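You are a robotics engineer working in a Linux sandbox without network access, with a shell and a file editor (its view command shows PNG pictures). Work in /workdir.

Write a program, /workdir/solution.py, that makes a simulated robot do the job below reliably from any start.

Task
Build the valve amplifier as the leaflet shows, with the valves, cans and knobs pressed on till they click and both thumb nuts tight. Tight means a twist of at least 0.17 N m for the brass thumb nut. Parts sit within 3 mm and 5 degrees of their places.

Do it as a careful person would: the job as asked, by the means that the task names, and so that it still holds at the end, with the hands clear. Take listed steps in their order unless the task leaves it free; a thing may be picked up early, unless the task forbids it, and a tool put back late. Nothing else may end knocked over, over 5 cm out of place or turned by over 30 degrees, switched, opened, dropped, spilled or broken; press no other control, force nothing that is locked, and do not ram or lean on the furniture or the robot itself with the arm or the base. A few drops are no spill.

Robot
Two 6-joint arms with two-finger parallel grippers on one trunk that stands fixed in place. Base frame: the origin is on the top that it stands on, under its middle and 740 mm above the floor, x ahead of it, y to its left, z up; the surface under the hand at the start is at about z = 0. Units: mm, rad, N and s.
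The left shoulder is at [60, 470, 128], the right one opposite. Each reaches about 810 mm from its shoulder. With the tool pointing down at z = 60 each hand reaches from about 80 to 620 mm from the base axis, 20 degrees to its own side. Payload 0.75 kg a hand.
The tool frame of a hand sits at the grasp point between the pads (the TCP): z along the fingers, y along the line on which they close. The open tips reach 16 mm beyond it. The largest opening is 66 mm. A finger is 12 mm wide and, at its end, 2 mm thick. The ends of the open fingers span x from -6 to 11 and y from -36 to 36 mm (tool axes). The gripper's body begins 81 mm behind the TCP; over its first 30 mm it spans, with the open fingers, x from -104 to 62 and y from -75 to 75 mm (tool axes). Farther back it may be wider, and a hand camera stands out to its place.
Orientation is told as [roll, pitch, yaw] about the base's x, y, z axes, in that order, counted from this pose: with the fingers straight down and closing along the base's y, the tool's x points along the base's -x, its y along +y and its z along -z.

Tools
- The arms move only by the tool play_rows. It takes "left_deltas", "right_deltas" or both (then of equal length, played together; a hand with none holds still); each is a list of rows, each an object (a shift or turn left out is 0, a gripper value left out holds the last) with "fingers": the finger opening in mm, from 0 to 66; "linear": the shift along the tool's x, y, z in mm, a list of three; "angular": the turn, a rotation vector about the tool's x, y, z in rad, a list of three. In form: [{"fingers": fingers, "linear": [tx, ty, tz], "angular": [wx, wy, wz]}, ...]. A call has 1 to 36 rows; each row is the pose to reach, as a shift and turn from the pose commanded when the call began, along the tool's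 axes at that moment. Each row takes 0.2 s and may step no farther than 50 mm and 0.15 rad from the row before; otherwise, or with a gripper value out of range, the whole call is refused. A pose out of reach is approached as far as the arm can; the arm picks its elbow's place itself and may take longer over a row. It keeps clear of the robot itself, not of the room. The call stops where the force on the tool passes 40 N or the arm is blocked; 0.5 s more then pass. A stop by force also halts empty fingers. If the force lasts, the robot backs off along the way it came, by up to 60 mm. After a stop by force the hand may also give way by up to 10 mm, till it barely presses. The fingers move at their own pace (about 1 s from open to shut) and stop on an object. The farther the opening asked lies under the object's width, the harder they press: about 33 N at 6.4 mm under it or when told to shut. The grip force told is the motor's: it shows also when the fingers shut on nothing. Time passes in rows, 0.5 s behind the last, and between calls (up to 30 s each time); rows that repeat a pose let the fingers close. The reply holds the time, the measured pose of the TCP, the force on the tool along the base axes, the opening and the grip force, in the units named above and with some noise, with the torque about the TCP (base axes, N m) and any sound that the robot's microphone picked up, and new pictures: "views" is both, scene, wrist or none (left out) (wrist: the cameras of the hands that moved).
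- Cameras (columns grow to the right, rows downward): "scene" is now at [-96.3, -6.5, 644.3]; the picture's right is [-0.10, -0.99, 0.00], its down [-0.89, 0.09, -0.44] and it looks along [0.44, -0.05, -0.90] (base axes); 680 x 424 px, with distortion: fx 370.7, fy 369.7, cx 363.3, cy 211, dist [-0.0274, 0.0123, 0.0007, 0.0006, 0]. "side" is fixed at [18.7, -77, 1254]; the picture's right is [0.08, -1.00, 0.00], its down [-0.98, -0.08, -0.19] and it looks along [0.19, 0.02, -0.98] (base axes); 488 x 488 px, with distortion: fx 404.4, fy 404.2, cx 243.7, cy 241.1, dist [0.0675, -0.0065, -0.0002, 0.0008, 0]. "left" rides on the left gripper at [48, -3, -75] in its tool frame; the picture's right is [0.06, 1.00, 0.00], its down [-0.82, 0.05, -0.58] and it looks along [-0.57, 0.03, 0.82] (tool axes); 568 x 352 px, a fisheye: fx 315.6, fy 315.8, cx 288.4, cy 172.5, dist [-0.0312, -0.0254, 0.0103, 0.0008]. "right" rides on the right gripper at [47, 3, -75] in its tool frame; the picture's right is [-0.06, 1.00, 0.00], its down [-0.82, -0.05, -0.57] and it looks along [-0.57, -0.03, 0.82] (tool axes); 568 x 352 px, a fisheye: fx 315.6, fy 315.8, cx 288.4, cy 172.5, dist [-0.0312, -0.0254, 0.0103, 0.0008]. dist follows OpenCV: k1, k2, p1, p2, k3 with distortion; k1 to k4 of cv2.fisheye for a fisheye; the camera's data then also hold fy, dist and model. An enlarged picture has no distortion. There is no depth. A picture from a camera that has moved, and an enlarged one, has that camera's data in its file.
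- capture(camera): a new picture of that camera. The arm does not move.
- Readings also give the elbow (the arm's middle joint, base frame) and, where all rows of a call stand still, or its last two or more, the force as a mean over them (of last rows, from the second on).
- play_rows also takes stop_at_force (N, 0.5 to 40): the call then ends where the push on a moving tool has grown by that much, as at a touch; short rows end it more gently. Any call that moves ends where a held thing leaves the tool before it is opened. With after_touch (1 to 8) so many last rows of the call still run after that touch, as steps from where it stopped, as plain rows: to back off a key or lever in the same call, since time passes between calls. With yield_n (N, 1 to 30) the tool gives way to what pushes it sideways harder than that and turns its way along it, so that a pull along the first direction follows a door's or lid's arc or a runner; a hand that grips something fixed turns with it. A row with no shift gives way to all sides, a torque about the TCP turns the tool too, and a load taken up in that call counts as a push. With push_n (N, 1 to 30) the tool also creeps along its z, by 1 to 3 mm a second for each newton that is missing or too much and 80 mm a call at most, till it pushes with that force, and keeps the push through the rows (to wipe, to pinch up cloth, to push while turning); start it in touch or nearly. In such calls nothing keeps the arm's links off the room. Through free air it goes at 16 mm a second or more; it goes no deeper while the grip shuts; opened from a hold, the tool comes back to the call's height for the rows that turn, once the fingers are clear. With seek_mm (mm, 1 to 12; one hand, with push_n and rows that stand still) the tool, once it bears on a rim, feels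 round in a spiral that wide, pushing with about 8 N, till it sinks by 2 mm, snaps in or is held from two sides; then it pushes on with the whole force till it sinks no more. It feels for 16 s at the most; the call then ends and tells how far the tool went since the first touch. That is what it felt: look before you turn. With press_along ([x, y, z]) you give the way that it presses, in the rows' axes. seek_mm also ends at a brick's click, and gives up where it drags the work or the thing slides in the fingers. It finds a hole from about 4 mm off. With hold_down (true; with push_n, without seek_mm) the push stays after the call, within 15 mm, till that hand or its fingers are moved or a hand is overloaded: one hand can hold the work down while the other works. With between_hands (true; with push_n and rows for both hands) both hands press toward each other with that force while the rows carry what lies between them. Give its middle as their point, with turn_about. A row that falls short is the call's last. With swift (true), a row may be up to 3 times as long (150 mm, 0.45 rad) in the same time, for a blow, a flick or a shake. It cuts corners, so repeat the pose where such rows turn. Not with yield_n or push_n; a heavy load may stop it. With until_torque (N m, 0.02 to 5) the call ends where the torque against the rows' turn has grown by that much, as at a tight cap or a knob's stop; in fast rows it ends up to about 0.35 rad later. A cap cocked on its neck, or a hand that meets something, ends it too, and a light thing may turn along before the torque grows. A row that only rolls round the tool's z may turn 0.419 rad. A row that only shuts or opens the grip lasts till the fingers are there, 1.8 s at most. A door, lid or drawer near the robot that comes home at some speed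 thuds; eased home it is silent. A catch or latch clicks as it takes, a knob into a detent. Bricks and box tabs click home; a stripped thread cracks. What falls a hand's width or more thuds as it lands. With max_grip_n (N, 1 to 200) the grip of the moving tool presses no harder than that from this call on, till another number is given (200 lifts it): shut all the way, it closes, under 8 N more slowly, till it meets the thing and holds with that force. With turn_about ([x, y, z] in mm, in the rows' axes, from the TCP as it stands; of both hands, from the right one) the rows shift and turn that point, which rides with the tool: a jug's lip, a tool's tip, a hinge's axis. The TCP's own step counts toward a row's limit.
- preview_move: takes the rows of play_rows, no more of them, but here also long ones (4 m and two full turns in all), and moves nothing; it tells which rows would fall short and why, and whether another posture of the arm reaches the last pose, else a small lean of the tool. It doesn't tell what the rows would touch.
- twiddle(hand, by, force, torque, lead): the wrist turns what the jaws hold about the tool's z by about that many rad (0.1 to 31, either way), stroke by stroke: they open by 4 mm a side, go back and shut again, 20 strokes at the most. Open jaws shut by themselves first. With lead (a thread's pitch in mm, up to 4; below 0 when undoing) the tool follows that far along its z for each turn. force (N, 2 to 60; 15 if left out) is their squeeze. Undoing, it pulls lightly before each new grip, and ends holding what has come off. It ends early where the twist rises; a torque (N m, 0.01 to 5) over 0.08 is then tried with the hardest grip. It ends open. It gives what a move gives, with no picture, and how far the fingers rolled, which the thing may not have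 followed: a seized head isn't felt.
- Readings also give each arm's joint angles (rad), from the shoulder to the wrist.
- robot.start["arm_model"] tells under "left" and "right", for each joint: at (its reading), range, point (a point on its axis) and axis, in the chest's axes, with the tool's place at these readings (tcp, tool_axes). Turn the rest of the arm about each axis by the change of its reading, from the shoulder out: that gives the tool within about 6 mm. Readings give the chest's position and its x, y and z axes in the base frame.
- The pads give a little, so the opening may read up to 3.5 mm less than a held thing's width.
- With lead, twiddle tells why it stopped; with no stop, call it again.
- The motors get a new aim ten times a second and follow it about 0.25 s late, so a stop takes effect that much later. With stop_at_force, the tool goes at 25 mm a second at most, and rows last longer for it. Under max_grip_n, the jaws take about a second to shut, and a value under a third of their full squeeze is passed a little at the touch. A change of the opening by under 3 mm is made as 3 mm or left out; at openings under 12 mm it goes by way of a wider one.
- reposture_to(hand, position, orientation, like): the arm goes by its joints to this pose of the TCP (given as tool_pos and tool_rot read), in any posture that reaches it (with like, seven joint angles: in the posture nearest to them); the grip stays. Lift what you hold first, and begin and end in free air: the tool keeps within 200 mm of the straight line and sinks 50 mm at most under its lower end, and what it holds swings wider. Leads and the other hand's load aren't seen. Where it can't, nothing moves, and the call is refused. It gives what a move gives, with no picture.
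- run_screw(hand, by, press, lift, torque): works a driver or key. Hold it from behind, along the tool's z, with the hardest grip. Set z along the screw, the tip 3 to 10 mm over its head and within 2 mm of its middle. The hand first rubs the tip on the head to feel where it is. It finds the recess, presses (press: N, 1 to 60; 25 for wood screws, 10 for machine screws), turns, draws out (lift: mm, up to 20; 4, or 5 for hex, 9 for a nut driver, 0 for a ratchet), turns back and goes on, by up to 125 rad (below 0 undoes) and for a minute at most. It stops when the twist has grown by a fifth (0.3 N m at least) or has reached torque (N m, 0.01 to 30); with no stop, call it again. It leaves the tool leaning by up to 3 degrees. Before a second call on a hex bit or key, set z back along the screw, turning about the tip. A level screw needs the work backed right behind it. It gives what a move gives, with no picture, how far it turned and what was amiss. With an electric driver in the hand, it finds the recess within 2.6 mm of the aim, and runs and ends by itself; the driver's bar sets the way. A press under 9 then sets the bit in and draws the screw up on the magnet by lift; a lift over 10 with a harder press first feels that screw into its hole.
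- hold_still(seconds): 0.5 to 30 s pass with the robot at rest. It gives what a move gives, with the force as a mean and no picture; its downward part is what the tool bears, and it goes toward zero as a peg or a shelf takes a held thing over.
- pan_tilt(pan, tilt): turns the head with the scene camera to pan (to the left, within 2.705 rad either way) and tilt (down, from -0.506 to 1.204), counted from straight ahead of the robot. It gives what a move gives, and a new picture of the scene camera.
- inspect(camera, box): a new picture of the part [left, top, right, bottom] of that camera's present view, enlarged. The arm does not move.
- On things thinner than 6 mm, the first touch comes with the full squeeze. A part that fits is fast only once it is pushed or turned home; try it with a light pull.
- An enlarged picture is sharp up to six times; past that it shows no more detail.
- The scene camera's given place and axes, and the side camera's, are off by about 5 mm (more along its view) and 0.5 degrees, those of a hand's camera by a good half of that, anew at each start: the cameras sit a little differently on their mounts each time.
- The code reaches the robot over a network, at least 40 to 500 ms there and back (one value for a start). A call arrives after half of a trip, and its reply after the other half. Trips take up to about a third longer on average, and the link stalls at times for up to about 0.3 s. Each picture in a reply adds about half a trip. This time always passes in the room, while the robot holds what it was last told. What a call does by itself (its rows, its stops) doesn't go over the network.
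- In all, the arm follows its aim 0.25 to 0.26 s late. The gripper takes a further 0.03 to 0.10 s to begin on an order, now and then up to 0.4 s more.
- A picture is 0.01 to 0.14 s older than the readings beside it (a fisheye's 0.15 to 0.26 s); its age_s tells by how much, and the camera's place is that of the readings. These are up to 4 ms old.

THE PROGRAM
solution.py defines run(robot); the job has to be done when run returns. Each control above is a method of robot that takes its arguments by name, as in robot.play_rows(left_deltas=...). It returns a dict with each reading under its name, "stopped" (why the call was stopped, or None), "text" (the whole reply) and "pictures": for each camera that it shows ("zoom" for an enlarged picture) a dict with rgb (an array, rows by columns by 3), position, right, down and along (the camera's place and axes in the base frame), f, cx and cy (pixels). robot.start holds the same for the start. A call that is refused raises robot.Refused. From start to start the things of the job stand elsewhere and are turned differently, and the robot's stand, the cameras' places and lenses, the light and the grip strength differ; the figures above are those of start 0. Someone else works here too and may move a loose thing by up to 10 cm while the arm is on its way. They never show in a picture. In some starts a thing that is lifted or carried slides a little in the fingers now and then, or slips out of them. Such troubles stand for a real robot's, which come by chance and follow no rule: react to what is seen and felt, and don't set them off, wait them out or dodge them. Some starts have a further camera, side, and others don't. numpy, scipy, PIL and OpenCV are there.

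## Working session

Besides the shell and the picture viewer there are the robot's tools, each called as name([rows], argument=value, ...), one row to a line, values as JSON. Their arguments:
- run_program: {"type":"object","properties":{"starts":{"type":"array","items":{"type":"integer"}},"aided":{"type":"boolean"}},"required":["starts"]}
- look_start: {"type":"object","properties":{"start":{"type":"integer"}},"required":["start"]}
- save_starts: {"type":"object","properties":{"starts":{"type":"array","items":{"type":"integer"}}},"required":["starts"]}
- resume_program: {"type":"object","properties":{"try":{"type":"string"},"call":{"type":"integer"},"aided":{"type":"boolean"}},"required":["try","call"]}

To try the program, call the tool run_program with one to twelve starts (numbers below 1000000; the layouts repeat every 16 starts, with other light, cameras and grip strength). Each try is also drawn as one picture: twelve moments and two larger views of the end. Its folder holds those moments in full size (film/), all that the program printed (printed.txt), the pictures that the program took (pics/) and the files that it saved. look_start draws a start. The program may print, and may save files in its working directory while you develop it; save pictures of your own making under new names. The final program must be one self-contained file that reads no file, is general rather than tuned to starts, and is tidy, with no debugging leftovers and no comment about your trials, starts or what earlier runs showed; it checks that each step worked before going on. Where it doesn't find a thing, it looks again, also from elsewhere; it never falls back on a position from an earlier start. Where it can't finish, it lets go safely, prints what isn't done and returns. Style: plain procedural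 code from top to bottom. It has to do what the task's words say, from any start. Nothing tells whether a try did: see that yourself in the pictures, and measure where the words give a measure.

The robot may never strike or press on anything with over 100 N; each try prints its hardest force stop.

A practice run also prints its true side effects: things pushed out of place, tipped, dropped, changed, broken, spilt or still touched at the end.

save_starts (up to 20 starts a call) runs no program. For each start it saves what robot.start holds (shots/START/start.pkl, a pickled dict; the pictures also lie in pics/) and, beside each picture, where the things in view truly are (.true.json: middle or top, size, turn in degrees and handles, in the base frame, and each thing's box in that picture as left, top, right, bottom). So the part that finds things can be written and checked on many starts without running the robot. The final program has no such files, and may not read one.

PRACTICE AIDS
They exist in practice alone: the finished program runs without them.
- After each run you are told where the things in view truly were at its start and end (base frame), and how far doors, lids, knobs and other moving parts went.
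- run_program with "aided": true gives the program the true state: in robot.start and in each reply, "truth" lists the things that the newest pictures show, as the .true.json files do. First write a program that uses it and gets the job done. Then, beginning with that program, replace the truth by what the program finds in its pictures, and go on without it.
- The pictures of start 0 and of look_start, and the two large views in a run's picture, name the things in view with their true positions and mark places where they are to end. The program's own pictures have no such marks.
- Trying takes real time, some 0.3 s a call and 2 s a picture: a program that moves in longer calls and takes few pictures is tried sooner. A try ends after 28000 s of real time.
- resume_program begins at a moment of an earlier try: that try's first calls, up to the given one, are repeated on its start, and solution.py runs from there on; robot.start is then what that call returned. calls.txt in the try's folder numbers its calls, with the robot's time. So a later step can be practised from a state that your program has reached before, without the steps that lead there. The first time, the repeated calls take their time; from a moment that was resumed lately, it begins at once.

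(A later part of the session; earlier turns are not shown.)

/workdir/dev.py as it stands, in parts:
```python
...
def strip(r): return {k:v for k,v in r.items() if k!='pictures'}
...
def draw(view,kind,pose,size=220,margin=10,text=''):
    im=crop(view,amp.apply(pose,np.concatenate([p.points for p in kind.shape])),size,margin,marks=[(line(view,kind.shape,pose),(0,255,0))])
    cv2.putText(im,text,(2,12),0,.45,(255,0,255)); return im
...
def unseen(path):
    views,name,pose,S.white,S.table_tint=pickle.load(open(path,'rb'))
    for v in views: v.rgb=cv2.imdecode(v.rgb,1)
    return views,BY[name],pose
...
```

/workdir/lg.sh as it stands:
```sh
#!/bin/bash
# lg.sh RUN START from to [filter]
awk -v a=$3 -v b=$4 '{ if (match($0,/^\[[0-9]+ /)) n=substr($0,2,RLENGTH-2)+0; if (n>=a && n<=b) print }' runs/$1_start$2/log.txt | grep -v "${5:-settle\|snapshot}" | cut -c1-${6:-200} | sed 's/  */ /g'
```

```bash
cd /workdir; cat > ch.py <<'EOF'
import sys,glob,re
for f in sorted(glob.glob(f'runs/{sys.argv[1]}_start*/log.txt')):
    print('==',f.split('/')[1]); step=None; out=[]
    def flush():
        if out and any(not o.startswith(('C@','slip')) for o in out) : print('  ',step,' '.join(out))
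        elif out: print('  ',step,'ok',out[0])
    for l in open(f):
        m=re.match(r'\[(\d+) \d+s\] (.*)',l)
        if not m:
            if 'Error' in l or 'Interrupt' in l: out.append(l.strip()[:70])
            continue
        n,t=m.groups()
        if t.startswith('====='): flush(); out=[]; step=f'[{n}] '+t[6:].replace('valve ','').replace(' valve','').replace('output ','')[:12]
        elif t.startswith('CHAOS'): out.append('C@'+','.join(str(round(float(v))) for v in re.findall(r'-?[\d.]+',t.split('[')[1])))
        elif t.startswith('TROUBLE'):
            s=t[8:]
            for a,b in [('slipped','slip'),('not where','notthere'),('no room to grip','noroom'),('not found','NOTFOUND'),('FAILED','FAILED'),('fingers met','met'),('been moved','moved'),('does not go','nogo'),('not sit fast','notfast'),('not get hold','nohold'),('no clear way','noway'),('was stopped','stopped'),('out of reach','reach'),('does not hold','badhold'),('made out','unseen'),('no good grip','nogrip'),('met something','met2'),('no free place','noplace'),('cannot meet','nomeet'),('no room to look','nolook'),('sliding','sliding')]:
                if a in s: s=b; break
            out.append(s[:60] if s=='slip' else f'{s[:60]}:{n}')
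        elif t.startswith('END'): out.append(t)
    flush()
EOF
python3 ch.py 033 | grep -v " ok C@"; python3 ch.py 033 | grep -c " ok C@"
```

```text
== 033_start50
   [141] 1 transforme C@273,-26,147 slip nogrip:383 noway:421
   [1200] 10 shield C@369,-270,249 slip noway:1291 noway:1295 noway:1299 noway:1303 noway:1307 FAILED:1307 noway:1311 noway:1315 noway:1319 noway:1323
   [1323] 11 guard spa noway:1327 noway:1331 noway:1335 noway:1339 noway:1343 noway:1347 FAILED:1347 noway:1351 noway:1355 noway:1359 noway:1363
   [1363] 12 guard spa noway:1367 noway:1371 noway:1375 noway:1379 noway:1383 noway:1387 FAILED:1387 noway:1391 noway:1395 noway:1399 noway:1403
   [1403] 13 guard noway:1407 noway:1411 noway:1415 noway:1419 noway:1423 noway:1427 FAILED:1427 noway:1431 noway:1435 noway:1439 noway:1443
   [1443] 14 thumb nut noway:1447 noway:1451 noway:1455 noway:1459 noway:1463 noway:1467 FAILED:1467 noway:1471 noway:1475 noway:1479 noway:1483
   [1483] 15 thumb nut noway:1487 noway:1491 noway:1495 noway:1499 noway:1503 noway:1507 FAILED:1507 noway:1511 noway:1515 noway:1519 noway:1523
   [1523] 16 knob noway:1527 noway:1531 noway:1535 noway:1539 noway:1543 noway:1547 FAILED:1547 noway:1551 noway:1555 noway:1559 noway:1563
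   [1563] 17 knob noway:1567 noway:1571 noway:1575 noway:1579 noway:1583 noway:1587 FAILED:1587 noway:1591 noway:1595 noway:1599 noway:1603 noway:1607 noway:1611 noway:1615 noway:1619 END 18 real 3796.25 cpu 643.49
== 033_start51
   [611] 6 power noroom:620 notthere:691 NOTFOUND:807 FAILED:807
   [1280] 12 guard spa nohold:1300 nohold:1336 nohold:1372 moved:1401 nohold:1440 moved:1472 FAILED:1472
   [1475] 13 guard badhold:1513 badhold:1515 stopped:1520 stopped:1526 noway:1531 noway:1535 FAILED:1535 noway:1539 noway:1543 noway:1547 noway:1551
   [1551] 14 thumb nut noway:1555 noway:1559 noway:1563 noway:1567 noway:1571 noway:1575 FAILED:1575 noway:1579 noway:1583 noway:1587 noway:1591
   [1591] 15 thumb nut noway:1595 noway:1599 noway:1603 noway:1607 noway:1611 noway:1615 FAILED:1615 noway:1619 noway:1623 noway:1627 noway:1631
   [1631] 16 knob noway:1635 noway:1639 noway:1643 noway:1647 noway:1651 noway:1655 FAILED:1655 noway:1659 noway:1663 noway:1667 noway:1671
   [1671] 17 knob noway:1675 noway:1679 noway:1683 noway:1687 noway:1691 noway:1695 FAILED:1695 noway:1699 noway:1703 noway:1707 noway:1711 noway:1715 noway:1719 noway:1723 noway:1727 END 18 real 5787.50 cpu 1231.66
== 033_start53
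   [99] 1 transforme stopped:119 stopped:121 stopped:127 C@619,-385,101 slip stopped:173 stopped:175 FAILED:175
   [975] 11 guard spa C@204,5,221 slip noroom:1039 moved:1089 moved:1150 moved:1186 moved:1224 FAILED:1224
   [1227] 12 guard spa moved:1239 C@269,-504,96 slip
   [1328] 13 guard nogo:1369 notfast:1404
   [1610] 15 thumb nut C@348,-180,164 slip the thumb nut is not on its stud :1709 slip slip slip slip FAILED:1861
   [1865] 16 knob C@134,-48,87 slip noway:2109 noway:2109 noway:2113 noway:2117 noway:2121 FAILED:2121 noway:2125 noway:2129 noway:2133 noway:2137
   [2137] 17 knob noway:2141 noway:2145 noway:2149 noway:2153 noway:2157 noway:2161 FAILED:2161 noway:2165 noway:2169 noway:2173 noway:2177 noway:2181 noway:2185 noway:2189 noway:2193 END 18 real 6082.53 cpu 1248.78
== 033_start54
   [846] 8 input noroom:855 noroom:881 noroom:907 noroom:933 noroom:959 noroom:985 FAILED:985
   [1600] 17 knob C@240,-145,83 slip END 18 real 5239.74 cpu 1010.69
== 033_start56
   [296] 2 rectifier C@375,114,113 slip NOTFOUND:621 FAILED:621
   [688] 4 capacitor  C@367,-161,229 slip met:769 met:807 met:843 met:881
   [1104] 6 power C@149,126,137 slip if time.process_time()>LIMIT[0]: raise KeyboardInterrupt('cpu limit') KeyboardInterrupt: cpu limit END 6 real 6068.78 cpu 1505.05
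== 033_start57
   [62] 0 transforme moved:74 C@207,-367,78 slip
   [258] 2 rectifier met:276 met:312 met:348 met:384 met:420 C@412,67,144 slip FAILED:461
   [1327] 11 guard spa C@322,-291,188 slip nohold:1424 nohold:1483 moved:1545 met:1597 moved:1668 FAILED:1668
   [1671] 12 guard spa nohold:1690 notthere:1718 moved:1758 if time.process_time()>LIMIT[0]: raise KeyboardInterrupt('cpu limit') KeyboardInterrupt: cpu limit END 12 real 6218.09 cpu 1501.08
== 033_start60
   [773] 7 input notthere:781 NOTFOUND:924 FAILED:924
   [1303] 14 thumb nut ok slip
   [1866] 17 knob C@359,-390,90 slip nogrip:2110 met:2244 notthere:2302 nogrip:2564 nogrip:2777 FAILED:2777 END 18 real 6401.78 cpu 1262.89
== 033_start61
   [594] 4 capacitor  C@384,165,120 slip noroom:648 noroom:674 noroom:700 noroom:726 noroom:752 FAILED:752
   [1273] 12 guard spa C@262,-251,195 slip nogrip:1504 moved:1546 notthere:1570 moved:1602 moved:1745 FAILED:1745
   [1748] 13 guard nogo:1803 badhold:1829 slip if time.process_time()>LIMIT[0]: raise KeyboardInterrupt('cpu limit') KeyboardInterrupt: cpu limit END 13 real 6397.49 cpu 1593.97
== 033_start62
   [215] 2 rectifier C@266,107,105 slip met:276 met:312 met:348
   [1167] 11 guard spa ok slip
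   [1499] 15 thumb nut C@306,-237,165 slip met:1565 met:1598 moved:1630 moved:1662 met2:1690 FAILED:1690
   [1824] 17 knob C@374,-414,59 slip noplace:1894 noplace:1898 noplace:1902 noplace:1906 noplace:1910 FAILED:1910 noplace:1914 noplace:1918 noplace:1922 noplace:1926 noplace:1930 noplace:1934 noplace:1938 noplace:1942 END 18 real 4820.38 cpu 848.52
== 033_start64
   [756] 7 input C@336,175,110 slip NOTFOUND:907 FAILED:907
   [1135] 10 shield met:1180 met2:1237 met:1301 stopped:1357 stopped:1413 stopped:1469 FAILED:1469
   [1473] 11 guard spa badhold:1504 badhold:1506 C@255,-5,216 slip
   [1576] 12 guard spa moved:1590 noway:1617 nohold:1651 moved:1683 noway:1709 nohold:1747 FAILED:1747
   [2092] 15 thumb nut notfast:2214 slip slip slip slip slip FAILED:2413
   [2417] 16 knob C@509,-358,185 slip notfast:2541 nogo:2757 nogo:2780 nogo:2845 nogo:2873 FAILED:2873
   [2890] 17 knob C@226,-101,187 slip notfast:3127 if time.process_time()>LIMIT[0]: raise KeyboardInterrupt('cpu limit') KeyboardInterrupt: cpu limit END 17 real 6957.68 cpu 1505.44
89
```

```bash
cd /workdir && ./lg.sh 033 57 1335 1500 "settle\|snapshot\|travel\|PRINT" 170 | head -40; ./lg.sh 033 61 1285 1450 "settle\|snapshot\|travel\|PRINT" 170 | head -50
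```

```text
[1335 2628s] grip right to fit it 48.00 lean 0.00 0.01 room 54.00 54.00 54.00 cost 0.00 reach 0.70 19
[1339 2635s] last look 0.52 [ 0.04 0.06 -0.02]
[1342 2640s] reached [-0.86 -0.45 0.05] True
[1343 2641s] closed right 17.70 [ 0.13 1.16 46.43]
[1344 2643s] turn 10.76 3.21 0.74 [ 0.71 -0.04 2.09 -0.06 1.1 1.73]
[1346 2643s] CHAOS guard spacer right [322.2, -290.8, 188.1]
[1346 2647s] TROUBLE the guard spacer slipped out of the right hand 
[1359 2653s] survey [('guard spa', [360, -434, 10], 0.39), ('guard spa', [265, 433, 26], 0.31), ('valve gua', [483, -102, 14], 0.76), ('thumb nut', [500, -301, 7], 0.68),
[1365 2678s] examined guard spacer 0.18 0.75 17 [ 360.84 -413.79 54.55] [ 1.12 19.73 44.55] [-0.39 -0.41 0.82]
[1372 2695s] examined guard spacer 0.24 8.73 17 [272.96 437.57 61.74] [ 8.18 4.5 35.75] [0.02 0.29 0.96]
[1376 2707s] search [ 327.9 -288.77 0. ] 0 [([276.0, -256.0, 145.0], 0.49), ([382.0, -371.0, 53.0], 0.46), ([401.0, -330.0, 10.0], 0.43)]
[1382 2741s] examined guard spacer 0.21 0.67 17 [ 298.26 -200.84 140.78] [22.05 54.78 -4.61] [-0.01 -1. 0.06]
[1388 2756s] examined guard spacer 0.23 4.94 17 [ 399.8 -328.33 9.39] [ 17.98 42.85 -44.07] [-0.88 -0.48 -0.02]
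[1391 2765s] search [ 380. -280. 0.] 0 [([463.0, -233.0, 38.0], 0.51), ([401.0, -331.0, 10.0], 0.41), ([380.0, -360.0, 56.0], 0.38), ([408.0, -193.0, 94.0], 0.35), ([2
[1397 2803s] examined guard spacer 0.39 23.97 17 [ 467.56 -231.45 17.84] [ 4.23 1.46 -20.16] [ 0.05 -1. 0.01]
[1400 2812s] search [ 327.9 -288.77 0. ] 0 [([401.0, -330.0, 10.0], 0.43), ([419.0, -170.0, 16.0], 0.42), ([375.0, -361.0, 56.0], 0.38), ([393.0, -317.0, 10.0], 0.34
[1406 2849s] examined guard spacer 0.36 20.64 17 [ 397.22 -324.24 9.53] [-3.97 6.21 -0.47] [-0.87 -0.5 0.02]
[1412 2862s] examined guard spacer 0.38 21.86 17 [ 468.05 -231.75 22.63] [ 0.49 -0.3 4.78] [ 0.04 -1. -0. ]
[1414 2862s] grip right to move it 41.82 lean 0.95 0.65 room 1.00 -2.13 -1.86 cost 25.89 reach 0.43 819
[1420 2879s] last look 0.33 [-0.06 0.41 0.65]
[1423 2885s] reached [ 0.33 1.14 -1.48] True
[1424 2886s] closed right 0.00 [27.71 -0.92 31.72]
[1424 2886s] TROUBLE the right hand did not get hold of the guard spacer 
[1436 2893s] survey [('guard spa', [360, -434, 10], 0.33), ('guard spa', [441, 19, 10], 0.3), ('valve gua', [476, -103, 14], 0.72), ('thumb nut', [500, -301, 7], 0.67), (
[1442 2919s] examined guard spacer 0.18 -0.62 17 [ 361.09 -413.22 59.88] [ 1.37 20.33 49.88] [-0.41 -0.43 0.8 ]
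[1449 2937s] examined guard spacer 0.38 22.76 17 [460.82 28.05 15.79] [20.18 9.17 5.79] [-0.22 0.97 0. ]
[1453 2950s] search [ 327.9 -288.77 0. ] 0 [([401.0, -329.0, 16.0], 0.42), ([377.0, -367.0, 56.0], 0.41), ([276.0, -255.0, 145.0], 0.41), ([394.0, -318.0, 10.0], 0.3
[1459 2982s] examined guard spacer 0.27 9.25 17 [ 399.79 -329.16 10.26] [-1.23 0.3 -6.13] [ 0.82 0.57 -0.07]
[1465 2994s] examined guard spacer 0.49 53.25 17 [ 397.5 -323.99 9.14] [ 20.05 43.21 -46.38] [-0.87 -0.49 -0.01]
[1472 3009s] examined guard spacer 0.36 20.21 17 [460.57 27.92 16.38] [-0.25 -0.13 0.58] [-0.22 0.97 0. ]
[1474 3009s] grip left to move it 29.49 lean 0.95 0.62 room -1.45 -2.70 -2.40 cost 25.71 reach 0.30 981
[1479 3022s] last look 0.42 [-0.16 -0.15 0.24]
[1482 3027s] reached [ 1.42 1.2 -2.03] True
[1483 3028s] closed left 0.00 [17.2 -1.81 22.57]
[1483 3028s] TROUBLE the left hand did not get hold of the guard spacer 
[1495 3036s] survey [('guard spa', [292, 480, 10], 0.28), ('guard spa', [528, -311, 10], 0.26), ('valve gua', [467, -94, 14], 0.74), ('thumb nut', [500, -301, 7], 0.67), 
[1286 2630s] last look 0.74 [-0.03 0.09 -0.01]
[1289 2636s] reached [-0.01 0.95 -1.49] True
[1290 2637s] closed right 17.70 [-0.29 -1.68 48.18]
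[1291 2638s] turn 10.35 2.50 0.73 [ 0.84 -0.16 2.22 0.02 1.09 -1.31]
[1293 2638s] CHAOS guard spacer right [262.4, -251.3, 195.0]
[1293 2642s] TROUBLE the guard spacer slipped out of the right hand 
[1306 2650s] survey [('guard spa', [398, -382, 10], 0.54), ('valve gua', [406, -101, 14], 0.72), ('thumb nut', [211, -384, 7], 0.66), ('thumb nut', [100, -311, 7], 0.61),
[1312 2678s] examined guard spacer 0.42 27.71 17 [ 397.87 -382.27 10.21] [-0.6 -0.19 0.21] [-0.5 0.86 -0. ]
[1318 2694s] examined guard spacer 0.42 28.26 5 [ 397.99 -382.33 10.53] [ 0.12 -0.06 0.32] [-0.5 0.86 -0. ]
[1320 2694s] grip right to move it 31.82 lean 0.95 0.62 room 5.41 5.41 17.00 cost 25.74 reach 0.66 0
[1326 2707s] last look 0.62 [ 0.02 0.03 -0.12]
[1329 2713s] reached [-0.33 1.66 -1.4 ] True
[1330 2714s] closed right 17.70 [-20.9 -3.45 26.62]
[1335 2715s] set down right [ 335. -430. 10.] [-0.5 -0.87 0. ] 19.05 [ 0.29 0.51 -0.81]
[1340 2727s] held right [0.45 0.37] [ 1.09 3.05 0.11 -0. 0.01 -0. ] [0.41, 0.41, 0.41, 0.29, 0.27]
[1349 2745s] examined guard spacer 0.50 38.10 5 [ 334.66 -429.53 10.58] [ 2.81 -0.23 1.4 ] [-0.48 -0.88 0.01]
[1351 2745s] grip right to move it 41.82 lean 0.95 0.61 room 15.93 15.93 17.00 cost 25.68 reach 0.39 0
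[1357 2757s] last look 0.61 [-0.14 0.07 -0.35]
[1360 2763s] reached [ 0.12 2.7 -1.86] False
[1361 2764s] closed right 17.70 [-29.25 -3.37 32.79]
[1366 2766s] set down right [ 430. -410. 10.] [-0.5 -0.87 0. ] 19.83 [ 0.29 0.51 -0.81]
[1372 2774s] held right [0.47 0.48] [-0.56 2.96 0.5 -0.01 0.02 -0.01] [0.48, 0.48, 0.48, 0.47, 0.47]
[1381 2790s] examined guard spacer 0.60 49.96 5 [ 426.42 -406.59 10.29] [-1.17 1.34 0.66] [-0.48 -0.88 -0. ]
[1383 2790s] grip right to move it 31.82 lean 0.95 0.62 room 8.39 8.39 17.00 cost 25.73 reach 0.42 0
[1389 2806s] last look 0.63 [-0.11 0.02 0.01]
[1392 2811s] reached [ 0.69 1.31 -2.11] False
[1393 2813s] closed right 17.70 [-21.89 -1.3 27.23]
[1398 2814s] set down right [ 385. -390. 10.] [-0.5 -0.87 0. ] 19.66 [ 0.29 0.5 -0.81]
[1406 2826s] held right [0.5 0.48] [ 0.02 1.03 0.06 -0. 0.01 -0. ] [0.49, 0.49, 0.49, 0.49, 0.49]
[1415 2843s] examined guard spacer 0.49 36.32 5 [ 385.47 -387.24 10.16] [1.45 2.32 0.33] [-0.49 -0.87 0.01]
[1417 2843s] grip right to move it 41.82 lean 0.95 0.61 room 7.92 7.92 53.96 cost 25.67 reach 0.37 13
[1421 2852s] last look 0.62 [-0.09 0.18 -0.07]
[1424 2858s] reached [ 0.7 -1.46 -2.45] False
[1425 2859s] closed right 17.70 [-29.95 1.27 33.28]
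[1430 2861s] set down right [ 345. -370. 10.] [-0.5 -0.87 0. ] 20.31 [ 0.29 0.5 -0.82]
[1435 2867s] held right [0.58 0.57] [-0.18 -1.69 0.53 -0.01 0.01 -0.01] [0.58, 0.58, 0.57, 0.58, 0.57]
[1444 2884s] examined guard spacer 0.52 39.75 5 [ 347.8 -368.98 9.95] [1.31 1.42 0.37] [-0.48 -0.88 -0. ]
[1446 2884s] grip right to move it 31.82 lean 0.95 0.62 room 1.60 1.60 17.00 cost 25.73 reach 0.32 0
```

```bash
cd /workdir && for d in runs/02[89]_* runs/03[23]_*; do n=$(grep "held thing left the tool" $d/acts.txt | awk '{print $1}' | tr '\n' ' '); s=""; for c in $n; do s="$s $(grep -h "^\[$c .*TROUBLE" $d/log.txt | head -1 | sed 's/.*TROUBLE the //; s/ slipped out of the / /; s/ hand//; s/ /_/g')"; done; echo "${d#runs/} $(grep -c '=====' $d/log.txt) $s"; done
```

```text
028_start0 18 
028_start1 2  output_transformer_right_ output_transformer_right_ output_transformer_right_
028_start2 18 
028_start3 18  output_transformer_right_ power_valve_right_
028_start4 5 
028_start5 18 
028_start6 18  power_valve_left_ power_valve_right_ input_valve_left_ input_valve_left_ valve_shield_right_ valve_shield_right_ valve_shield_right_ thumb_nut_right_
028_start7 14  input_valve_right_ valve_guard_right_
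029_start10 0 
029_start11 14  rectifier_valve_left_
029_start8 14 
029_start9 14 
032_start12 18 
032_start13 18 
032_start14 18 
032_start15 18 
032_start39 18 
032_start40 16  output_transformer_right_ input_valve_left_ valve_shield_right_ thumb_nut_right_ thumb_nut_right_
032_start41 18 
032_start42 18 
032_start43 18 
032_start48 18 
032_start49 18 
032_start52 18  power_valve_left_
033_start50 18 
033_start51 18 
033_start53 18  thumb_nut_right_ thumb_nut_right_ thumb_nut_right_ thumb_nut_right_
033_start54 18 
033_start56 7 
033_start57 13 
033_start60 18  thumb_nut_left_ thumb_nut_left_ knob_right_
033_start61 14  output_transformer_right_ valve_guard_right_
033_start62 18  capacitor_can_left_ guard_spacer_right_
033_start64 18  valve_shield_right_ thumb_nut_right_ thumb_nut_right_ thumb_nut_right_  thumb_nut_right_ thumb_nut_right_ thumb_nut_right_ thumb_nut_right_ thumb_nut_right_
```

```bash
cd /workdir && F="settle\|snapshot\|PRINT\|survey"; ./lg.sh 033 50 1270 1296 "$F" 170 | tail -9; echo; ./lg.sh 033 53 2085 2112 "$F" 170 | tail -8; echo; ./lg.sh 033 53 110 176 "$F\|travel" 170; sed -n '117,128p;171,175p' runs/033_start53/acts.txt | cut -c1-230
```

```text
[1282 2369s] last look 0.43 [-0.1 -0.01 -0.53]
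[1285 2374s] reached [-2.65 -0.22 -0.76] True
[1286 2375s] closed right 38.00 [-24.92 0.28 23.75]
[1291 2377s] set down right [ 355. -360. 20.] [-0.5 -0.87 0. ] 22.00 [ 0.29 0.51 -0.81]
[1291 2377s] travel right [ 358.63 -363.09 79.22] level 165.00 lack 22.20 [ 3.11 12.46]
[1291 2377s] TROUBLE there is no clear way for the hand 
[1295 2377s] set down right [ 360. -360. 20.] [-0.5 -0.87 0. ] 22.00 [ 0.29 0.51 -0.81]
[1295 2377s] travel right [ 363.63 -363.14 79.33] level 165.00 lack 22.48 [ 3.11 12.57]
[1295 2377s] TROUBLE there is no clear way for the hand 

[2106 4516s] travel right [132.18 -40.61 90.93] level 0.00 lack 0 [16.86 -3.87]
[2109 4520s] held right [0.36 0.23] [-2.98 0.65 8.31 0. 0.36 -0. ] [0.24, 0.29, 0.18, 0.18, 0.25]
[2109 4520s] turn 1.58 7.07 0.48 [ 1.74 0.19 2.23 -1.4 0.78 2.24]
[2109 4520s] travel right [124.37 -53.01 93.44] level 0.00 lack 50.46 [-3.87 2.69]
[2109 4520s] TROUBLE there is no clear way for the hand 
[2109 4520s] turn 1.58 7.07 0.48 [ 1.74 0.19 2.23 -1.4 0.78 2.24]
[2109 4520s] travel right [124.37 -53.01 93.44] level 0.00 lack 50.46 [-3.87 2.69]
[2109 4520s] TROUBLE there is no clear way for the hand 

[113 231s] last look 0.56 [ 0.09 -0.02 0.13]
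[116 237s] reached [ 0.09 -0.44 1.53] True
[117 238s] closed right 45.70 [-6.07 0.46 39.55]
[118 240s] turn 16.26 -2.00 0.62 [ 0.8 -0.05 2.13 0.17 0.96 2.35]
[119 242s] TROUBLE the hand was stopped on its way 
[119 242s] turn 16.26 -2.00 0.62 [ 0.8 -0.05 2.13 0.17 0.96 2.35]
[121 245s] TROUBLE the hand was stopped on its way 
[125 245s] set down right [ 400. -290. 25.] [0. 0. 1.] 67.00 [-0.13 -0. -0.99]
[127 250s] TROUBLE the hand was stopped on its way 
[131 250s] set down right [ 400. -295. 25.] [0. 0. 1.] 67.00 [-0.13 -0. -0.99]
[134 252s] CHAOS output transformer right [619.4, -385.1, 100.7]
[134 256s] TROUBLE the output transformer slipped out of the right hand 
[153 306s] examined output transformer 0.56 117.41 5 [ 612.99 -383.44 26.4 ] [-1.79 1.13 1.39] [-0.01 -0. 1. ]
[159 320s] examined output transformer 0.57 119.73 5 [ 613.03 -383.35 26.35] [ 0.04 0.08 -0.05] [-0.01 -0. 1. ]
[161 320s] grip right to fit it 42.00 lean 0.13 0.13 room 5.47 5.47 17.00 cost 2.60 reach 0.25 0
[166 334s] last look 0.59 [ 0.07 -0.01 0.12]
[169 339s] reached [ 1.99 0.55 -2.32] True
[170 340s] reached [1.35 0.13 0.22] True
[171 342s] closed right 45.70 [-7.08 0.54 39.78]
[172 343s] turn 16.15 -2.90 0.61 [ 0.8 -0.05 2.13 0.17 0.96 2.36]
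[173 345s] TROUBLE the hand was stopped on its way 
[173 345s] turn 16.15 -2.90 0.61 [ 0.8 -0.05 2.13 0.17 0.96 2.36]
[175 348s] TROUBLE the hand was stopped on its way 
[175 348s] TROUBLE FAILED STEP 1
117 play_rows {'right_deltas': 1, 'fingers': 0.0} t=238.5 p=[624.9, -390.2, 41.0] F=[1.7, -0.4, 6.0] w=45.7 g=30.2 stop=None 
118 play_rows {'right_deltas': 5} t=240.3 p=[623.3, -389.4, 84.2] F=[-9.9, -1.6, -5.6] w=45.7 g=30.3 stop=None 
119 play_rows {'right_deltas': 26} t=242.1 p=[623.6, -389.4, 88.4] F=[-6.0, -0.2, -5.8] w=45.7 g=30.3 stop=stopped in row 5 (right hand): the arm was blocked; the commanded pose is n stops so far: 1
120 reposture_to {'hand': 'right'} t=243.1 p=[622.2, -388.9, 81.0] F=[-5.1, -0.4, -4.3] w=45.7 g=30.2 stop=None stops so far: 1
121 play_rows {'right_deltas': 26} t=244.8 p=[622.7, -387.7, 90.5] F=[-5.1, 0.1, -5.2] w=45.7 g=30.1 stop=stopped in row 5 (right hand): the arm was blocked; the commanded pose is n stops so far: 2
122 inspect {'camera': 'scene', 'box': [158, 104, 372, 233]}
123 inspect {'camera': 'scene', 'box': [158, 228, 372, 357]}
124 inspect {'camera': 'scene', 'box': [367, 104, 582, 233]}
125 inspect {'camera': 'scene', 'box': [367, 228, 582, 357]}
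126 reposture_to {'hand': 'right'} t=247.7 p=[622.3, -387.1, 87.3] F=[1.2, 0.3, -2.7] w=45.7 g=29.7 stop=None stops so far: 2
127 play_rows {'right_deltas': 20} t=249.6 p=[620.3, -386.3, 98.8] F=[-3.2, -0.1, -4.0] w=45.7 g=30.1 stop=stopped in row 5 (right hand): the arm was blocked; the commanded pose is n stops so far: 3
128 inspect {'camera': 'scene', 'box': [158, 104, 372, 233]}
171 play_rows {'right_deltas': 1, 'fingers': 0.0} t=341.7 p=[619.6, -384.4, 41.7] F=[4.5, 0.7, 6.9] w=45.7 g=30.0 stop=None stops so far: 4
172 play_rows {'right_deltas': 5} t=343.4 p=[618.2, -386.9, 78.7] F=[-9.1, -0.5, -5.9] w=45.7 g=30.0 stop=None stops so far: 4
173 play_rows {'right_deltas': 26} t=345.3 p=[619.6, -387.3, 93.7] F=[3.4, -0.1, -2.5] w=45.7 g=29.9 stop=stopped in row 5 (right hand): the arm was blocked; the commanded pose is n stops so far: 5
174 reposture_to {'hand': 'right'} t=346.2 p=[619.0, -387.0, 87.9] F=[-2.5, 0.4, -3.8] w=45.7 g=29.9 stop=None stops so far: 5
175 play_rows {'right_deltas': 24} t=348.0 p=[618.2, -386.6, 96.5] F=[-3.7, 0.1, -6.1] w=45.7 g=30.4 stop=stopped in row 5 (right hand): the arm was blocked; the commanded pose is n stops so far: 6
```

```bash
cd /workdir && grep -l "was blocked" runs/0[23]*/acts.txt; for f in $(grep -l "was blocked" runs/02[0-9]*/acts.txt runs/032*/acts.txt); do echo $f; grep -B1 -A3 "was blocked" $f | cut -c1-150 | head -12; done; grep -h "blocked" runs/033_start53/calls.txt | head -2 | cut -c1-600; sed -n '119p' runs/033_start53/calls.txt | cut -c1-400; ./lg.sh 033 53 117 121 xxx 170
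```

```text
runs/028_start5/acts.txt
runs/033_start51/acts.txt
runs/033_start53/acts.txt
runs/028_start5/acts.txt
115 play_rows {'right_deltas': 5} t=241.1 p=[623.9, -388.6, 86.3] F=[-7.3, -0.3, -5.6] w=45.8 g=33.2 stop=None 
116 play_rows {'right_deltas': 32} t=244.2 p=[623.6, -388.7, 90.7] F=[-0.7, 1.3, -3.3] w=45.8 g=32.9 stop=stopped in row 4 (right hand): the arm was b
117 reposture_to {'hand': 'right'} t=245.3 p=[622.6, -387.2, 91.2] F=[-7.3, -0.6, -5.9] w=45.8 g=32.9 stop=None stops so far: 1
118 play_rows {'right_deltas': 32} t=248.4 p=[625.4, -386.2, 123.9] F=[4.7, 0.8, -2.6] w=45.8 g=32.5 stop=stopped in row 6 (right hand): the arm was b
119 inspect {'camera': 'scene', 'box': [96, 67, 378, 237]}
120 inspect {'camera': 'scene', 'box': [96, 232, 378, 402]}
121 inspect {'camera': 'scene', 'box': [373, 67, 655, 237]}
--
123 reposture_to {'hand': 'right'} t=253.3 p=[625.4, -385.8, 117.2] F=[6.5, 0.2, -1.8] w=45.8 g=33.1 stop=None stops so far: 2
124 play_rows {'right_deltas': 23} t=256.3 p=[621.9, -384.6, 118.3] F=[-8.2, -1.7, -5.2] w=45.8 g=32.7 stop=stopped in row 5 (right hand): the arm was
125 inspect {'camera': 'scene', 'box': [96, 67, 378, 237]}
126 inspect {'camera': 'scene', 'box': [96, 232, 378, 402]}
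119 242.1 s play_rows
[117 238s] closed right 45.70 [-6.07 0.46 39.55]
[118 240s] turn 16.26 -2.00 0.62 [ 0.8 -0.05 2.13 0.17 0.96 2.35]
[118 240s] travel right [ 264. -215.43 115.01] level 240.00 lack 0 [ 5.83 28. ]
[119 242s] PRINT Trouble: the hand was stopped on its way
[119 242s] TROUBLE the hand was stopped on its way 
[119 242s] snapshot t0 119
[119 242s] turn 16.26 -2.00 0.62 [ 0.8 -0.05 2.13 0.17 0.96 2.35]
[120 243s] travel right [ 264. -215.43 115.01] level 240.00 lack 0 [ 6.4 28. ]
[121 245s] PRINT Trouble: the hand was stopped on its way
[121 245s] TROUBLE the hand was stopped on its way 
[121 245s] snapshot t1 121
```

```bash
cd /workdir && F="settle\|snapshot\|PRINT\|survey\|travel"; ./lg.sh 033 57 258 461 "$F" 150 | grep -v "examined\|last look"; echo; ./lg.sh 033 62 240 385 "$F" 150| grep -v "examined\|last look"; echo;  ./lg.sh 033 56 730 915 "$F" 150| grep -v "examined\|last look"; ls runs/033_start57/seen | grep "^02[67].*jpg"; ls runs/033_start62/seen | grep "^02[67].*jpg"; ls runs/033_start56/seen | grep "^07[56].*jpg"
```

```text
[258 538s] seat output transformer [ 0.21 0.91 -0.57] [-0. 0.01 1. ] 0.00
[258 538s] seat output transformer [ 0.21 0.91 -0.57] [-0. 0.01 1. ] 0.00
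[258 538s] ===== 2 rectifier valve
[267 556s] grip left to hand it over 21.00 lean 1.57 0.00 room 7.65 -2.70 7.95 cost 1.06 reach 0.46 1058
[276 587s] reached [ 1.01 1.18 -10.44] False
[276 587s] TROUBLE the fingers met something before they were round the rectifier valve 
[303 660s] grip left to hand it over 21.00 lean 1.57 0.02 room 6.38 -2.66 6.75 cost 1.14 reach 0.45 1096
[312 688s] reached [ 1.22 0.86 -13.38] False
[312 688s] TROUBLE the fingers met something before they were round the rectifier valve 
[339 742s] grip left to hand it over 56.00 lean 1.57 0.02 room 21.84 -2.42 6.67 cost 3.63 reach 0.35 1136
[348 766s] reached [ 1.48 0.09 -10.1 ] False
[348 766s] TROUBLE the fingers met something before they were round the rectifier valve 
[375 828s] grip left to hand it over 56.00 lean 1.57 0.01 room 21.89 -2.45 6.30 cost 3.55 reach 0.36 1155
[384 853s] reached [ -1.44 -1.89 -10. ] False
[384 853s] TROUBLE the fingers met something before they were round the rectifier valve 
[411 921s] grip left to hand it over 15.11 lean 2.20 0.60 room 2.72 -2.60 6.74 cost 8.77 reach 0.55 1456
[420 950s] reached [ 3.6 -1.82 -5.69] False
[420 950s] TROUBLE the fingers met something before they were round the rectifier valve 
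[447 1008s] grip left to hand it over 42.11 lean 1.97 0.44 room 4.70 0.11 7.83 cost 10.53 reach 0.43 1020
[454 1022s] reached [-3.05 -1.97 -1.01] True
[455 1023s] reached [-0.1 -0.86 3.89] True
[456 1024s] reached [-0.06 -0.9 3.78] True
[457 1025s] closed left 30.00 [ 41.76 0.3 -11.68]
[458 1027s] meeting 497 [414.01 69.87 122.5 ] [ 0.04 -0.78 -0.63] [-0.05 0.88 -0.47] gap 14.02 room 41.40 0.43 2.33
[461 1029s] CHAOS rectifier valve left [412.2, 67.3, 144.2]
[461 1032s] TROUBLE the rectifier valve slipped out of the left hand 
[461 1032s] TROUBLE FAILED STEP 2

[240 500s] CHAOS rectifier valve left [266.3, 107.2, 104.7]
[240 503s] TROUBLE the rectifier valve slipped out of the left hand 
[267 566s] grip left to hand it over 36.00 lean 1.57 0.01 room 12.10 -2.46 -2.27 cost 1.83 reach 0.67 1397
[276 598s] reached [ 0.82 -1.56 -14.8 ] False
[276 598s] TROUBLE the fingers met something before they were round the rectifier valve 
[303 660s] grip left to hand it over 21.00 lean 1.57 0.02 room 14.48 -2.75 -2.28 cost 1.17 reach 0.45 1525
[312 691s] reached [ 0.23 -0.76 -10.06] False
[312 691s] TROUBLE the fingers met something before they were round the rectifier valve 
[339 759s] grip left to hand it over 56.00 lean 1.57 0.01 room 22.41 -2.55 -2.21 cost 3.57 reach 0.40 1575
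[348 790s] reached [ -1.1 0.71 -14.4 ] False
[348 790s] TROUBLE the fingers met something before they were round the rectifier valve 
[375 848s] grip left to hand it over 21.00 lean 1.57 0.39 room 4.85 -2.39 -2.25 cost 6.45 reach 0.49 1571
[384 880s] reached [-1.57 0.79 -1.86] True
[385 882s] closed left 30.40 [23.21 -3.3 12.12]

[730 2177s] turn 14.57 -2.45 0.74 [ 0.78 0.36 1.49 0.02 1.3 -0.67]
[732 2177s] CHAOS capacitor can right [367.3, -161.3, 228.9]
[732 2183s] TROUBLE the capacitor can slipped out of the right hand 
[759 2242s] grip right to move it 56.00 lean 1.57 0.39 room -2.01 -2.26 -2.26 cost 24.36 reach 0.32 1476
[767 2256s] reached [ -0.69 0.45 -15.93] True
[768 2258s] reached [ -0.34 -0.55 -15.19] True
[769 2260s] reached [ 0.43 -2.01 -15. ] False
[769 2260s] TROUBLE the fingers met something before they were round the capacitor can 
[796 2317s] grip right to move it 46.00 lean 1.57 0.39 room -2.20 -2.23 -2.23 cost 24.36 reach 0.29 1427
[805 2338s] reached [ 1.71 -0.72 -16.04] True
[806 2340s] reached [ 0.65 0.06 -15.48] True
[807 2341s] reached [ 0.28 0.4 -14.68] True
[807 2341s] TROUBLE the fingers met something before they were round the capacitor can 
[834 2409s] grip right to move it 26.00 lean 1.57 0.39 room -2.38 -2.55 -2.32 cost 25.99 reach 0.17 1429
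[843 2438s] reached [ -2.36 0.5 -21.02] False
[843 2438s] TROUBLE the fingers met something before they were round the capacitor can 
[870 2495s] grip right to move it 21.00 lean 1.57 0.39 room -2.11 -2.73 -2.21 cost 27.47 reach 0.14 1336
[879 2516s] reached [ 1.21 0.29 -11.28] True
[880 2517s] reached [ 1.13 0.4 -11.02] True
[881 2519s] reached [ 0.83 0.52 -10.75] True
[881 2519s] TROUBLE the fingers met something before they were round the capacitor can 
[908 2575s] grip right to move it 56.00 lean 1.57 0.39 room -2.49 -2.49 -2.10 cost 36.72 reach 0.33 1288
0265_examine0.jpg
0265_examine1.jpg
0273_last0.jpg
0265_examine0.jpg
0265_examine1.jpg
0273_last0.jpg
0751_examine0.jpg
0751_examine1.jpg
0757_examine0.jpg
0757_examine1.jpg
0764_last0.jpg
```

```bash
cd /workdir && cat > wide.py <<'EOF'
"""wide.py cols size files.pkl... : whole saved views"""
import sys,glob,builtins
from dev import *
import amp
cols,size=int(sys.argv[1]),int(sys.argv[2]); ims=[]
for a in sys.argv[3:]:
    run,st,n=a.split(':')[:3]; f=sorted(glob.glob(f'runs/{run}_start{st}/seen/{int(n):04d}_*.pkl'))[0]
    views,kind,pose=unseen(f)
    for i,v in enumerate(views):
        if a.count(':')==3 and i!=int(a[-1]): continue
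        ims.append(draw(v,kind,pose,size,60,a))
while len(ims)%cols: ims.append(ims[0]*0)
cv2.imwrite('v/a.png',np.vstack([np.hstack(ims[i:i+cols]) for i in range(0,len(ims),cols)])[...,::-1])
EOF
python3 wide.py 4 360 033:57:265 033:62:265 033:56:757 033:54:853 ; ls runs/033_start54/seen | grep "^085"; ls runs/033_start61/seen | grep "^064"; ls runs/033_start51/seen | grep "^06[189].*pkl"
```

```text
0853_examine.pkl
0853_examine0.jpg
0853_examine1.jpg
0640_examine.pkl
0640_examine0.jpg
0640_examine1.jpg
0646_examine.pkl
0646_examine0.jpg
0646_examine1.jpg
0611_examine.pkl
0618_examine.pkl
0684_examine.pkl
0691_examine.pkl
```

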